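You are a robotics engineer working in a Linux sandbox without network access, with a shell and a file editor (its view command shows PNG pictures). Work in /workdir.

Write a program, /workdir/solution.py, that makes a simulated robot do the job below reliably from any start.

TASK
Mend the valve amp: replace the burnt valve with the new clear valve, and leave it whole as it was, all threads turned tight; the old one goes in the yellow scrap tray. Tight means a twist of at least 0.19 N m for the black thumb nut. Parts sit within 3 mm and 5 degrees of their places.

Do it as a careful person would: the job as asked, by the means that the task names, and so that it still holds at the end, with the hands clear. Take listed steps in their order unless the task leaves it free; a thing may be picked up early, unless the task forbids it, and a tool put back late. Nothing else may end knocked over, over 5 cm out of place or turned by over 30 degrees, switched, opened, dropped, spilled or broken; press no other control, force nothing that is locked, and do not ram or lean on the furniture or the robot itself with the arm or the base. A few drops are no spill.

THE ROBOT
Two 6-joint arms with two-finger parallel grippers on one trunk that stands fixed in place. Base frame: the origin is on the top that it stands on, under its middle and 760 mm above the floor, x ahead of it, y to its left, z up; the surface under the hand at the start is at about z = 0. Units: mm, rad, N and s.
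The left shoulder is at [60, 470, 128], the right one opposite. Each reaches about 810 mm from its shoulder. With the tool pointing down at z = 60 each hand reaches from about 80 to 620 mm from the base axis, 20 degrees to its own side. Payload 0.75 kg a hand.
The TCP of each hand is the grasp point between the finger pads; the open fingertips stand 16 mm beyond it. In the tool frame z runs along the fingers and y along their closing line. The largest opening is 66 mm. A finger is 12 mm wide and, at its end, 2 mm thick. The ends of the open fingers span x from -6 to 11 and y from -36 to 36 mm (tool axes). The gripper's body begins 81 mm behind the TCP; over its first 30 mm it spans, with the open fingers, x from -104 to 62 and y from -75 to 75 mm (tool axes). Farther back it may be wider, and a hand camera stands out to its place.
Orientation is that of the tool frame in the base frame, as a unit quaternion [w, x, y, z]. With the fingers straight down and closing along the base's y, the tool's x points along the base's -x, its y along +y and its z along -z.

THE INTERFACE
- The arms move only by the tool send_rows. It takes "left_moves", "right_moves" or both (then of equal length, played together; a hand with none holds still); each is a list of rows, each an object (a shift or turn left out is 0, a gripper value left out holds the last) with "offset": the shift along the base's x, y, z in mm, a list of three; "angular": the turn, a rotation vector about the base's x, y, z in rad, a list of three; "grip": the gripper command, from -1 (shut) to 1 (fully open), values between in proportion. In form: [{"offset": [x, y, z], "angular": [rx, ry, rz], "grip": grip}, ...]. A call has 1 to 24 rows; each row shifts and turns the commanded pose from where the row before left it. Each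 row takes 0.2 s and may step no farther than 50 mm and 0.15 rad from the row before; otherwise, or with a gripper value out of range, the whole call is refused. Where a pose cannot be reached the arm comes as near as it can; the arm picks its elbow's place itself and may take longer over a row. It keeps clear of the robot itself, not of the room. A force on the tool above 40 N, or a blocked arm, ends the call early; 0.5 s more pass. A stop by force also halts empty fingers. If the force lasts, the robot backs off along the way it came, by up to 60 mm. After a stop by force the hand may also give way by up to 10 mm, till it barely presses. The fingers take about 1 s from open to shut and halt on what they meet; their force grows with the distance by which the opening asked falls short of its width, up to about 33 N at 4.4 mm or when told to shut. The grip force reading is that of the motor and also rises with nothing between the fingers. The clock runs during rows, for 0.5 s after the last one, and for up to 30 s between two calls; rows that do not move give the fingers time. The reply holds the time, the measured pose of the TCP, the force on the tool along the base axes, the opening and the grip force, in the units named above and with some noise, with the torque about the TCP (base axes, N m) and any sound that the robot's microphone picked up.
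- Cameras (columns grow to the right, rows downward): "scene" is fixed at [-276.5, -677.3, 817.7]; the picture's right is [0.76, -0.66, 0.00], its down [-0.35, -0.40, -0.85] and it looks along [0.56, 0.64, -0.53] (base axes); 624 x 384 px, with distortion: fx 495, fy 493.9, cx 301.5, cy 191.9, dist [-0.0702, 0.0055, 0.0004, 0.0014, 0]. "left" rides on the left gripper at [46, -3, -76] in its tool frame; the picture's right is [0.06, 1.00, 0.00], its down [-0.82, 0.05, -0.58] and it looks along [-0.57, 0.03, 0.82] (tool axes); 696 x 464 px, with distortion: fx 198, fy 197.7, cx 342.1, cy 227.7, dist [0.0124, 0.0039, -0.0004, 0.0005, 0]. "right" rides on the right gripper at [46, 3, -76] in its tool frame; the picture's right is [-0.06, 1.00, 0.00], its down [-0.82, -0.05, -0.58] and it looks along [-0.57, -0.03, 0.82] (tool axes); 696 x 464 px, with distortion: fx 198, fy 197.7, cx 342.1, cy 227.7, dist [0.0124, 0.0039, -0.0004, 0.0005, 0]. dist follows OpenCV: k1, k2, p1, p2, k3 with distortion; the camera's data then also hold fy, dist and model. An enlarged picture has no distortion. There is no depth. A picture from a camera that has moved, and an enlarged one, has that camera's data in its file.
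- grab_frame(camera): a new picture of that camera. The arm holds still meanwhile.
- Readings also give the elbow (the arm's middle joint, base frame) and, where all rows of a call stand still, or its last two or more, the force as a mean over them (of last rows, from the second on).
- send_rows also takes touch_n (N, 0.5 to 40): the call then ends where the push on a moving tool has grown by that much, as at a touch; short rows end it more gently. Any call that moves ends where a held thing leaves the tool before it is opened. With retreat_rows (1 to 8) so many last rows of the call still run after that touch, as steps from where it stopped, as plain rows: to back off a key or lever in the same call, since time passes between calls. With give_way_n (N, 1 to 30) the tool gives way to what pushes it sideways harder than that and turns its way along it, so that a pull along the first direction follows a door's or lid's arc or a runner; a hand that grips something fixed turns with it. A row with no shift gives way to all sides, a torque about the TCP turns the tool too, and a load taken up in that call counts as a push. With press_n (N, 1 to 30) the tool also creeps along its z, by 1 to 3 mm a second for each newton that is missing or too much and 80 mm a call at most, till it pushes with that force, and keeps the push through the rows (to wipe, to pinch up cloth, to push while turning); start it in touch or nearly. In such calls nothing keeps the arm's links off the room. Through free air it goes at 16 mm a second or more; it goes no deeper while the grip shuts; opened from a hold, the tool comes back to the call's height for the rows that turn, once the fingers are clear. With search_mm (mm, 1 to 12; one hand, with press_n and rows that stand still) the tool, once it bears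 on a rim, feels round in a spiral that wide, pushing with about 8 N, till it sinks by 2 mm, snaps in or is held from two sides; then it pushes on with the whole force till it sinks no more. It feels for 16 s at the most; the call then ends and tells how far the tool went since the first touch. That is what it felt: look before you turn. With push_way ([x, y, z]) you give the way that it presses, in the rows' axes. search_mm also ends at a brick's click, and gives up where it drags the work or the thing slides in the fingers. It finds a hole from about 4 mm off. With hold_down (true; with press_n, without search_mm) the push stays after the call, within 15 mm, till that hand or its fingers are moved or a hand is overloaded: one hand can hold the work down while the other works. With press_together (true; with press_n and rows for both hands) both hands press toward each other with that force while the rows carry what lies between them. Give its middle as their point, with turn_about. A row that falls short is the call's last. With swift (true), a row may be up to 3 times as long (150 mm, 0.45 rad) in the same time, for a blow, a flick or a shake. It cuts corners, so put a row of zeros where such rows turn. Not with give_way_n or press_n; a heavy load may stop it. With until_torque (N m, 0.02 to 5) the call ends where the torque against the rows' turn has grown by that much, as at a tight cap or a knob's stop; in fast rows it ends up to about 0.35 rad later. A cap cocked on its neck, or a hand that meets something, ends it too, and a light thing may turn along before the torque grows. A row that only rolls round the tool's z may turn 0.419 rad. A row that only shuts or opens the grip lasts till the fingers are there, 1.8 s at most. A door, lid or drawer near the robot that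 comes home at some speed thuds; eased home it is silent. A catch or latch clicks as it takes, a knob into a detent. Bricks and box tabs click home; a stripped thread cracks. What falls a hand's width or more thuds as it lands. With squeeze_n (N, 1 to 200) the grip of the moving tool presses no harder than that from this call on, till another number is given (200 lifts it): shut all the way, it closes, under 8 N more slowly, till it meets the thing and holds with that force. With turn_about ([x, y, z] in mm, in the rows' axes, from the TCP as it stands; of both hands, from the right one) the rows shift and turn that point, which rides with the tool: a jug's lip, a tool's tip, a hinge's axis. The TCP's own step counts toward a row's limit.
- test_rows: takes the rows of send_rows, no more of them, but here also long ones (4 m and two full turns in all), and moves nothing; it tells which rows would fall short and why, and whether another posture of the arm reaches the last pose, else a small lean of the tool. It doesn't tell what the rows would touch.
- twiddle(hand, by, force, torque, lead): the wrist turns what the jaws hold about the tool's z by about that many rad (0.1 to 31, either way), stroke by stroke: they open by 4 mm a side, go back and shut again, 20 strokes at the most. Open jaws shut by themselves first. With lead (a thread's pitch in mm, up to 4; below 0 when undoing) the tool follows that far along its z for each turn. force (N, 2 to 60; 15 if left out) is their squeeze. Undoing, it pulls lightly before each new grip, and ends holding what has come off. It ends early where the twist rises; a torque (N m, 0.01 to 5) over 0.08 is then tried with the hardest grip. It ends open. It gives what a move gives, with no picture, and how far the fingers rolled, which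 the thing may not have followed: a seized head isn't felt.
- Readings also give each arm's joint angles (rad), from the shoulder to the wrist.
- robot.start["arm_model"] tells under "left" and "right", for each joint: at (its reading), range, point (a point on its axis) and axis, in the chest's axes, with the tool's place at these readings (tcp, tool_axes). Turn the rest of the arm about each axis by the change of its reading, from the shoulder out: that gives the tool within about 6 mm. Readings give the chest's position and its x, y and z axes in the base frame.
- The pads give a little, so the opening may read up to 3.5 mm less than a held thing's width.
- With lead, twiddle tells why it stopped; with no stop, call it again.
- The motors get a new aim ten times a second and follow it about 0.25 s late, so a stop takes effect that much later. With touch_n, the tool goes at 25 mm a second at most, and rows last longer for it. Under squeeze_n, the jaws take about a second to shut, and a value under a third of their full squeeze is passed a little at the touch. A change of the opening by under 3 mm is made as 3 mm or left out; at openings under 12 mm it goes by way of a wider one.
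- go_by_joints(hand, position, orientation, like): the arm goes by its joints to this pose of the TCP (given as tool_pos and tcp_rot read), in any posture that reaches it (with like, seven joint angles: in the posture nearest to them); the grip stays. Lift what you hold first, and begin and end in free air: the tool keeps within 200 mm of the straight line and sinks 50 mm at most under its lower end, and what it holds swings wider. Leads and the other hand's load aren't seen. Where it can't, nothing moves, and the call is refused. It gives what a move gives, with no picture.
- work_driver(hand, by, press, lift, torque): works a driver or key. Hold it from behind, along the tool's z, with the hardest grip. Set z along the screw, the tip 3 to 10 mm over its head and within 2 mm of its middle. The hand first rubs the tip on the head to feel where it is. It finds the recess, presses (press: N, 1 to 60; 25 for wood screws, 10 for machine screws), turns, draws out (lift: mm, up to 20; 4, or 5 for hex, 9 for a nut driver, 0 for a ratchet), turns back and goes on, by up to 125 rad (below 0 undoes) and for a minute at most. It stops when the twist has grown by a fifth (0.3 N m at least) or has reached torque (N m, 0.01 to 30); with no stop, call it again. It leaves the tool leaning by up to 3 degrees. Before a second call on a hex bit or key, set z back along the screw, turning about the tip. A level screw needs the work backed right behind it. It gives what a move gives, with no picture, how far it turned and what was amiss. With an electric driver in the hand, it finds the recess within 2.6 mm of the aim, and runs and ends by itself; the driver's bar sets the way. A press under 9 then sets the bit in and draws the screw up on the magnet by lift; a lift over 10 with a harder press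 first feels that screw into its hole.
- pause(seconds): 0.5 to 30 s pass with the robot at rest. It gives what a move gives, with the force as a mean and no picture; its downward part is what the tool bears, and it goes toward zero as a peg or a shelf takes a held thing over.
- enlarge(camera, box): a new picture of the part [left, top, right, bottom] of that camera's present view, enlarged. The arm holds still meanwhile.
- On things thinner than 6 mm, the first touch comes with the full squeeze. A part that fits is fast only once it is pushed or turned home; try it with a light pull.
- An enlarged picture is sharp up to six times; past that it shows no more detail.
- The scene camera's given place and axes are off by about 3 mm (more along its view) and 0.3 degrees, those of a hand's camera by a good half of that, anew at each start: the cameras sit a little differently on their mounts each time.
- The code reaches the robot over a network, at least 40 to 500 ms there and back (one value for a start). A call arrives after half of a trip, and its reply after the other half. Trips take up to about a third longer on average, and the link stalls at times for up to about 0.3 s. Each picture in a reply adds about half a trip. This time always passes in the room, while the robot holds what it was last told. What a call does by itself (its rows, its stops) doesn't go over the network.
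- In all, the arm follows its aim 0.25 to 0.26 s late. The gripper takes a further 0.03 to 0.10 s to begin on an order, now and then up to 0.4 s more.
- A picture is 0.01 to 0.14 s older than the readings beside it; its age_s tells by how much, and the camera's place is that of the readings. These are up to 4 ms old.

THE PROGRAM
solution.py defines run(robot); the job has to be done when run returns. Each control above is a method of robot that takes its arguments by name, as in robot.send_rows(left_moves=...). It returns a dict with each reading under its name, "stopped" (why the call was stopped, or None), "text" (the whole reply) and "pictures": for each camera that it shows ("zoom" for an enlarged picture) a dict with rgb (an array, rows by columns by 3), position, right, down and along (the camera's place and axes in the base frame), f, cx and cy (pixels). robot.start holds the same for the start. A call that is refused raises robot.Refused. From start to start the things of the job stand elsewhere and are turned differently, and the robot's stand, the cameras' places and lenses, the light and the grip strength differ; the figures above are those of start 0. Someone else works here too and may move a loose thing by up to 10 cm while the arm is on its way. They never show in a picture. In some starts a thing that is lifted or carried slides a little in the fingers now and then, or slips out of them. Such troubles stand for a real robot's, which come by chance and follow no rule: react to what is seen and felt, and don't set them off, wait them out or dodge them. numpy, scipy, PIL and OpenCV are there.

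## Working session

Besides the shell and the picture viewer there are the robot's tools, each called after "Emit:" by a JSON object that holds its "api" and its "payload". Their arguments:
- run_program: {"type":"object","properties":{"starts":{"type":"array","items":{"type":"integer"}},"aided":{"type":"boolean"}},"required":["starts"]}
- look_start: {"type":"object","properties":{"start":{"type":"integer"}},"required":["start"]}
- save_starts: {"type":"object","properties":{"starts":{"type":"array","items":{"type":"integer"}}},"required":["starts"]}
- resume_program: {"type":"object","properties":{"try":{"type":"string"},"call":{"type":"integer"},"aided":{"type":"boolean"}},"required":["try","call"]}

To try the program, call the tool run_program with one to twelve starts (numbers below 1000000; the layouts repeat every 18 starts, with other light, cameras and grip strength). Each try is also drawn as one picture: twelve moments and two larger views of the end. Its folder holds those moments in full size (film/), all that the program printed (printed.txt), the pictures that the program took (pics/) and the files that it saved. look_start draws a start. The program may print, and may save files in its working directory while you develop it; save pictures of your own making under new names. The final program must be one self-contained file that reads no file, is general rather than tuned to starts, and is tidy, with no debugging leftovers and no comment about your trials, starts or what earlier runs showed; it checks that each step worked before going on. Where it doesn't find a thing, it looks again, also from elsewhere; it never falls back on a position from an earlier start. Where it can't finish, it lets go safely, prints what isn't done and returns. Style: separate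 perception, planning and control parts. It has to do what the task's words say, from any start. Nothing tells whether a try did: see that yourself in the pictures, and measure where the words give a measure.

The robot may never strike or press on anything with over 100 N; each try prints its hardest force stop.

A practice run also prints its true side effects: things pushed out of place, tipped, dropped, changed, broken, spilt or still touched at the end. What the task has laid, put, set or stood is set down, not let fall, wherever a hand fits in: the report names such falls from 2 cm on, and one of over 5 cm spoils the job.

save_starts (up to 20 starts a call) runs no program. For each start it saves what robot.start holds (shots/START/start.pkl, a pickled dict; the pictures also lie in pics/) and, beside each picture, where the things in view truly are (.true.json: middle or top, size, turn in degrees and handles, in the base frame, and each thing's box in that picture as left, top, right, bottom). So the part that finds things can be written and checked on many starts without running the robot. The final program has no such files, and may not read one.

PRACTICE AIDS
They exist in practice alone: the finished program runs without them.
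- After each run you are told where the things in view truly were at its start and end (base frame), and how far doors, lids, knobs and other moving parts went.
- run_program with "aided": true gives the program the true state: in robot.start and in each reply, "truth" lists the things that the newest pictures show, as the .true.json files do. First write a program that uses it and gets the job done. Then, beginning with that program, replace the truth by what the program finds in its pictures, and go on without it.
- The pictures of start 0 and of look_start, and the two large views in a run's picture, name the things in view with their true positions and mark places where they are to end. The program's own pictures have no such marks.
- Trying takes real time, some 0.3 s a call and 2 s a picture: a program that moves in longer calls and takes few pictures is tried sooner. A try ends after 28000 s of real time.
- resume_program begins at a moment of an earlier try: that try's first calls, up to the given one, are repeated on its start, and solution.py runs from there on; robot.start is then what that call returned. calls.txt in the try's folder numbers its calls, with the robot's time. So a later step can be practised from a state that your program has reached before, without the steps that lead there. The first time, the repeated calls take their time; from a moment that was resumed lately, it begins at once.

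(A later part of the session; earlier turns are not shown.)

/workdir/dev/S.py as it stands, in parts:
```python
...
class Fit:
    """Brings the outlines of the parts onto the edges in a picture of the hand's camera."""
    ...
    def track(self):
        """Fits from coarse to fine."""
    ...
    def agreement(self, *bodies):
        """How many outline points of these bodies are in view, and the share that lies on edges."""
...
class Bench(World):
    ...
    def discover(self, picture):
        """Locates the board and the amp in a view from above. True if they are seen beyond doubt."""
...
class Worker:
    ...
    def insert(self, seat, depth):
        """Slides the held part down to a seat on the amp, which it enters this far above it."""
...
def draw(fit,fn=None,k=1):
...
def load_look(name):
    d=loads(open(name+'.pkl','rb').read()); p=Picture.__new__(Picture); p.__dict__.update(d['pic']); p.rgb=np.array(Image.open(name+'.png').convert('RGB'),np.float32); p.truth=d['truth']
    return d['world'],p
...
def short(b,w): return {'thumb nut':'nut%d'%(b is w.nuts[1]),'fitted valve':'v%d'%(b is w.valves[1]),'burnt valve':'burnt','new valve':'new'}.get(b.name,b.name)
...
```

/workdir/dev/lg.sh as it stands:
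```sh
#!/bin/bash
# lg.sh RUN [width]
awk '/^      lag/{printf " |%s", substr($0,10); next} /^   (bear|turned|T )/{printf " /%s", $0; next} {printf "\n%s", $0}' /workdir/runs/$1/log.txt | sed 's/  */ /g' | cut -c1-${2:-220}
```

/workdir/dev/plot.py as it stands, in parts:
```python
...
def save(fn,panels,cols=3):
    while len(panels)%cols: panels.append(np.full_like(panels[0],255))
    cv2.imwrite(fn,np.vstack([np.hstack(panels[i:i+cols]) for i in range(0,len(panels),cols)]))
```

```bash
cd /workdir; grep -E '^(==|\*\*|!!|- (spot|retreat|survey|park|reach)|   (sightings|confirm|not shown|discover|T |tray))|STOP|heard' runs/032_start0/log.txt | cut -c1-170 | head -90
```

```text
== STEP 0 find the amp and the tray call 0
- survey
   discover True [266.8 155.7 11.0 -0.0 0.0 0.4] [0.6 0.1 0.0 -0.0 0.0 -0.0] [0.6 0.2 0.1 -3.1 -0.1 -0.0]
- spot
   tray True [31.0 -233.7 -0.0 0.0 -0.0 14.6]
== STEP 1 take off the first thumb nut call 5
- reach
   T black thumb nut [240.0, 59.0, 203.0] 24.0 0
- park
** TEST drop 15
!! TROUBLE Trouble the thumb nut has left the fingers
- retreat
- survey
   not shown guard 208/0.59
   not shown guard 208/0.59
   discover False [269.1 154.3 11.4 0.0 0.0 0.5] [-0.0 0.6 0.0 -0.0 0.0 0.0] [0.5 0.2 -0.1 -3.2 -0.3 -0.1]
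   not shown guard 208/0.63
   not shown guard 208/0.63
   discover False [269.1 154.3 11.4 0.0 0.0 0.5] [-0.0 0.6 0.0 -0.0 0.0 0.0] [0.5 0.2 -0.1 -3.2 -0.3 -0.1]
   not shown guard 215/0.50
   not shown guard 215/0.52
   discover False [269.1 154.3 11.4 0.0 0.0 0.5] [-0.0 0.6 0.0 -0.0 0.0 0.0] [0.5 0.2 -0.1 -3.2 -0.3 -0.1]
   not shown guard 208/0.61
   not shown guard 208/0.60
   discover False [269.1 154.3 11.4 0.0 0.0 0.5] [-0.0 0.6 0.0 -0.0 0.0 0.0] [0.5 0.2 -0.1 -3.2 -0.3 -0.1]
   discover True [269.0 154.3 11.6 0.0 0.0 0.7] [-0.0 0.6 0.0 -0.0 0.0 0.0] [0.4 0.2 -0.1 -3.2 -0.2 -0.0]
== STEP 1 take off the first thumb nut call 92
- spot
   sightings nut0 ['[245 63 159]', '[129 524 20]', '[109 377 20]', '[273 201 161]', '[273 169 161]']
   not shown nut0 82/0.40
   confirm False [245.1 62.6 158.6 0.0 0.0 0.7]
   not shown nut0 42/0.02
   confirm False [245.1 62.6 158.6 0.0 0.0 0.7]
   not shown nut0 43/0.07
   confirm False [245.1 62.6 158.6 0.0 0.0 0.7]
   not shown nut0 55/0.16
   confirm False [245.1 62.6 158.6 0.0 0.0 0.7]
   not shown nut0 68/0.04
   confirm False [245.1 62.6 158.6 0.0 0.0 0.7]
- spot
   sightings nut0 ['[245 62 159]', '[187 9 20]', '[262 31 20]', '[241 239 161]', '[257 30 70]']
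   not shown nut0 96/0.62
   confirm False [245.2 62.3 158.6 -0.0 0.0 0.7]
   not shown nut0 61/0.11
   confirm False [245.2 62.3 158.6 -0.0 0.0 0.7]
   not shown nut0 43/0.00
   confirm False [245.2 62.3 158.6 -0.0 0.0 0.7]
   not shown nut0 44/0.36
   confirm False [245.2 62.3 158.6 -0.0 0.0 0.7]
   not shown nut0 68/0.09
   confirm False [245.2 62.3 158.6 -0.0 0.0 0.7]
- spot
   sightings nut0 ['[245 62 158]', '[204 36 19]', '[134 506 19]', '[197 35 70]', '[182 155 70]']
   confirm True [239.0 59.6 157.9 0.1 0.2 -0.2]
   T black thumb nut [240.0, 242.0, 158.0] -90.0 0
   T black thumb nut [240.0, 58.0, 164.0] 31.0 0
- reach
#126 13r [0.0 0.0 0.0] 5.20 t 197.0 p [252.5 67.8 179.9] J6 -0.754 F [1.5 -2.7 1.6] T [0.04 0.06 0.05] op 0.0 25.8 STOP stopped in row 5 (left hand): the held thing left 
!! TROUBLE Trouble a thumb nut does not turn freely
- retreat
- survey
   discover True [264.8 150.7 11.5 0.0 0.0 -0.2] [-0.1 0.3 0.0 -0.0 0.0 0.0] [1.3 0.4 -0.3 -3.2 -0.2 0.0]
== STEP 1 take off the first thumb nut call 134
- reach
   T black thumb nut [243.0, 51.0, 205.0] -16.0 2
- park
   T black thumb nut [238.0, 420.0, 55.0] -120.0 1
== STEP 2 take off the second thumb nut call 166
- reach
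   T black thumb nut [244.0, 236.0, 209.0] 1.0 2
- park
   T black thumb nut [271.0, 422.0, 49.0] -120.0 1
== STEP 3 take off the guard call 240
- reach
   T steel valve guard [241.0, 150.0, 181.0] -90.0 0
- park
** TEST drop 10
!! TROUBLE Trouble the guard has left the fingers
- retreat
- survey
   not shown amp 157/0.45
   not shown amp 157/0.45
   discover False [265.0 152.5 12.4 0.0 0.0 -0.1] [-0.3 -0.2 0.1 -0.0 0.0 0.0] [1.2 0.2 -0.1 -3.2 -0.2 0.0]
   not shown amp 158/0.44
   not shown amp 158/0.44
   discover False [265.0 152.5 12.4 0.0 0.0 -0.1] [-0.3 -0.2 0.1 -0.0 0.0 0.0] [1.2 0.2 -0.1 -3.2 -0.2 0.0]
   not shown amp 154/0.44
   not shown amp 154/0.45
   discover False [265.0 152.5 12.4 0.0 0.0 -0.1] [-0.3 -0.2 0.1 -0.0 0.0 0.0] [1.2 0.2 -0.1 -3.2 -0.2 0.0]
   not shown amp 161/0.44
```

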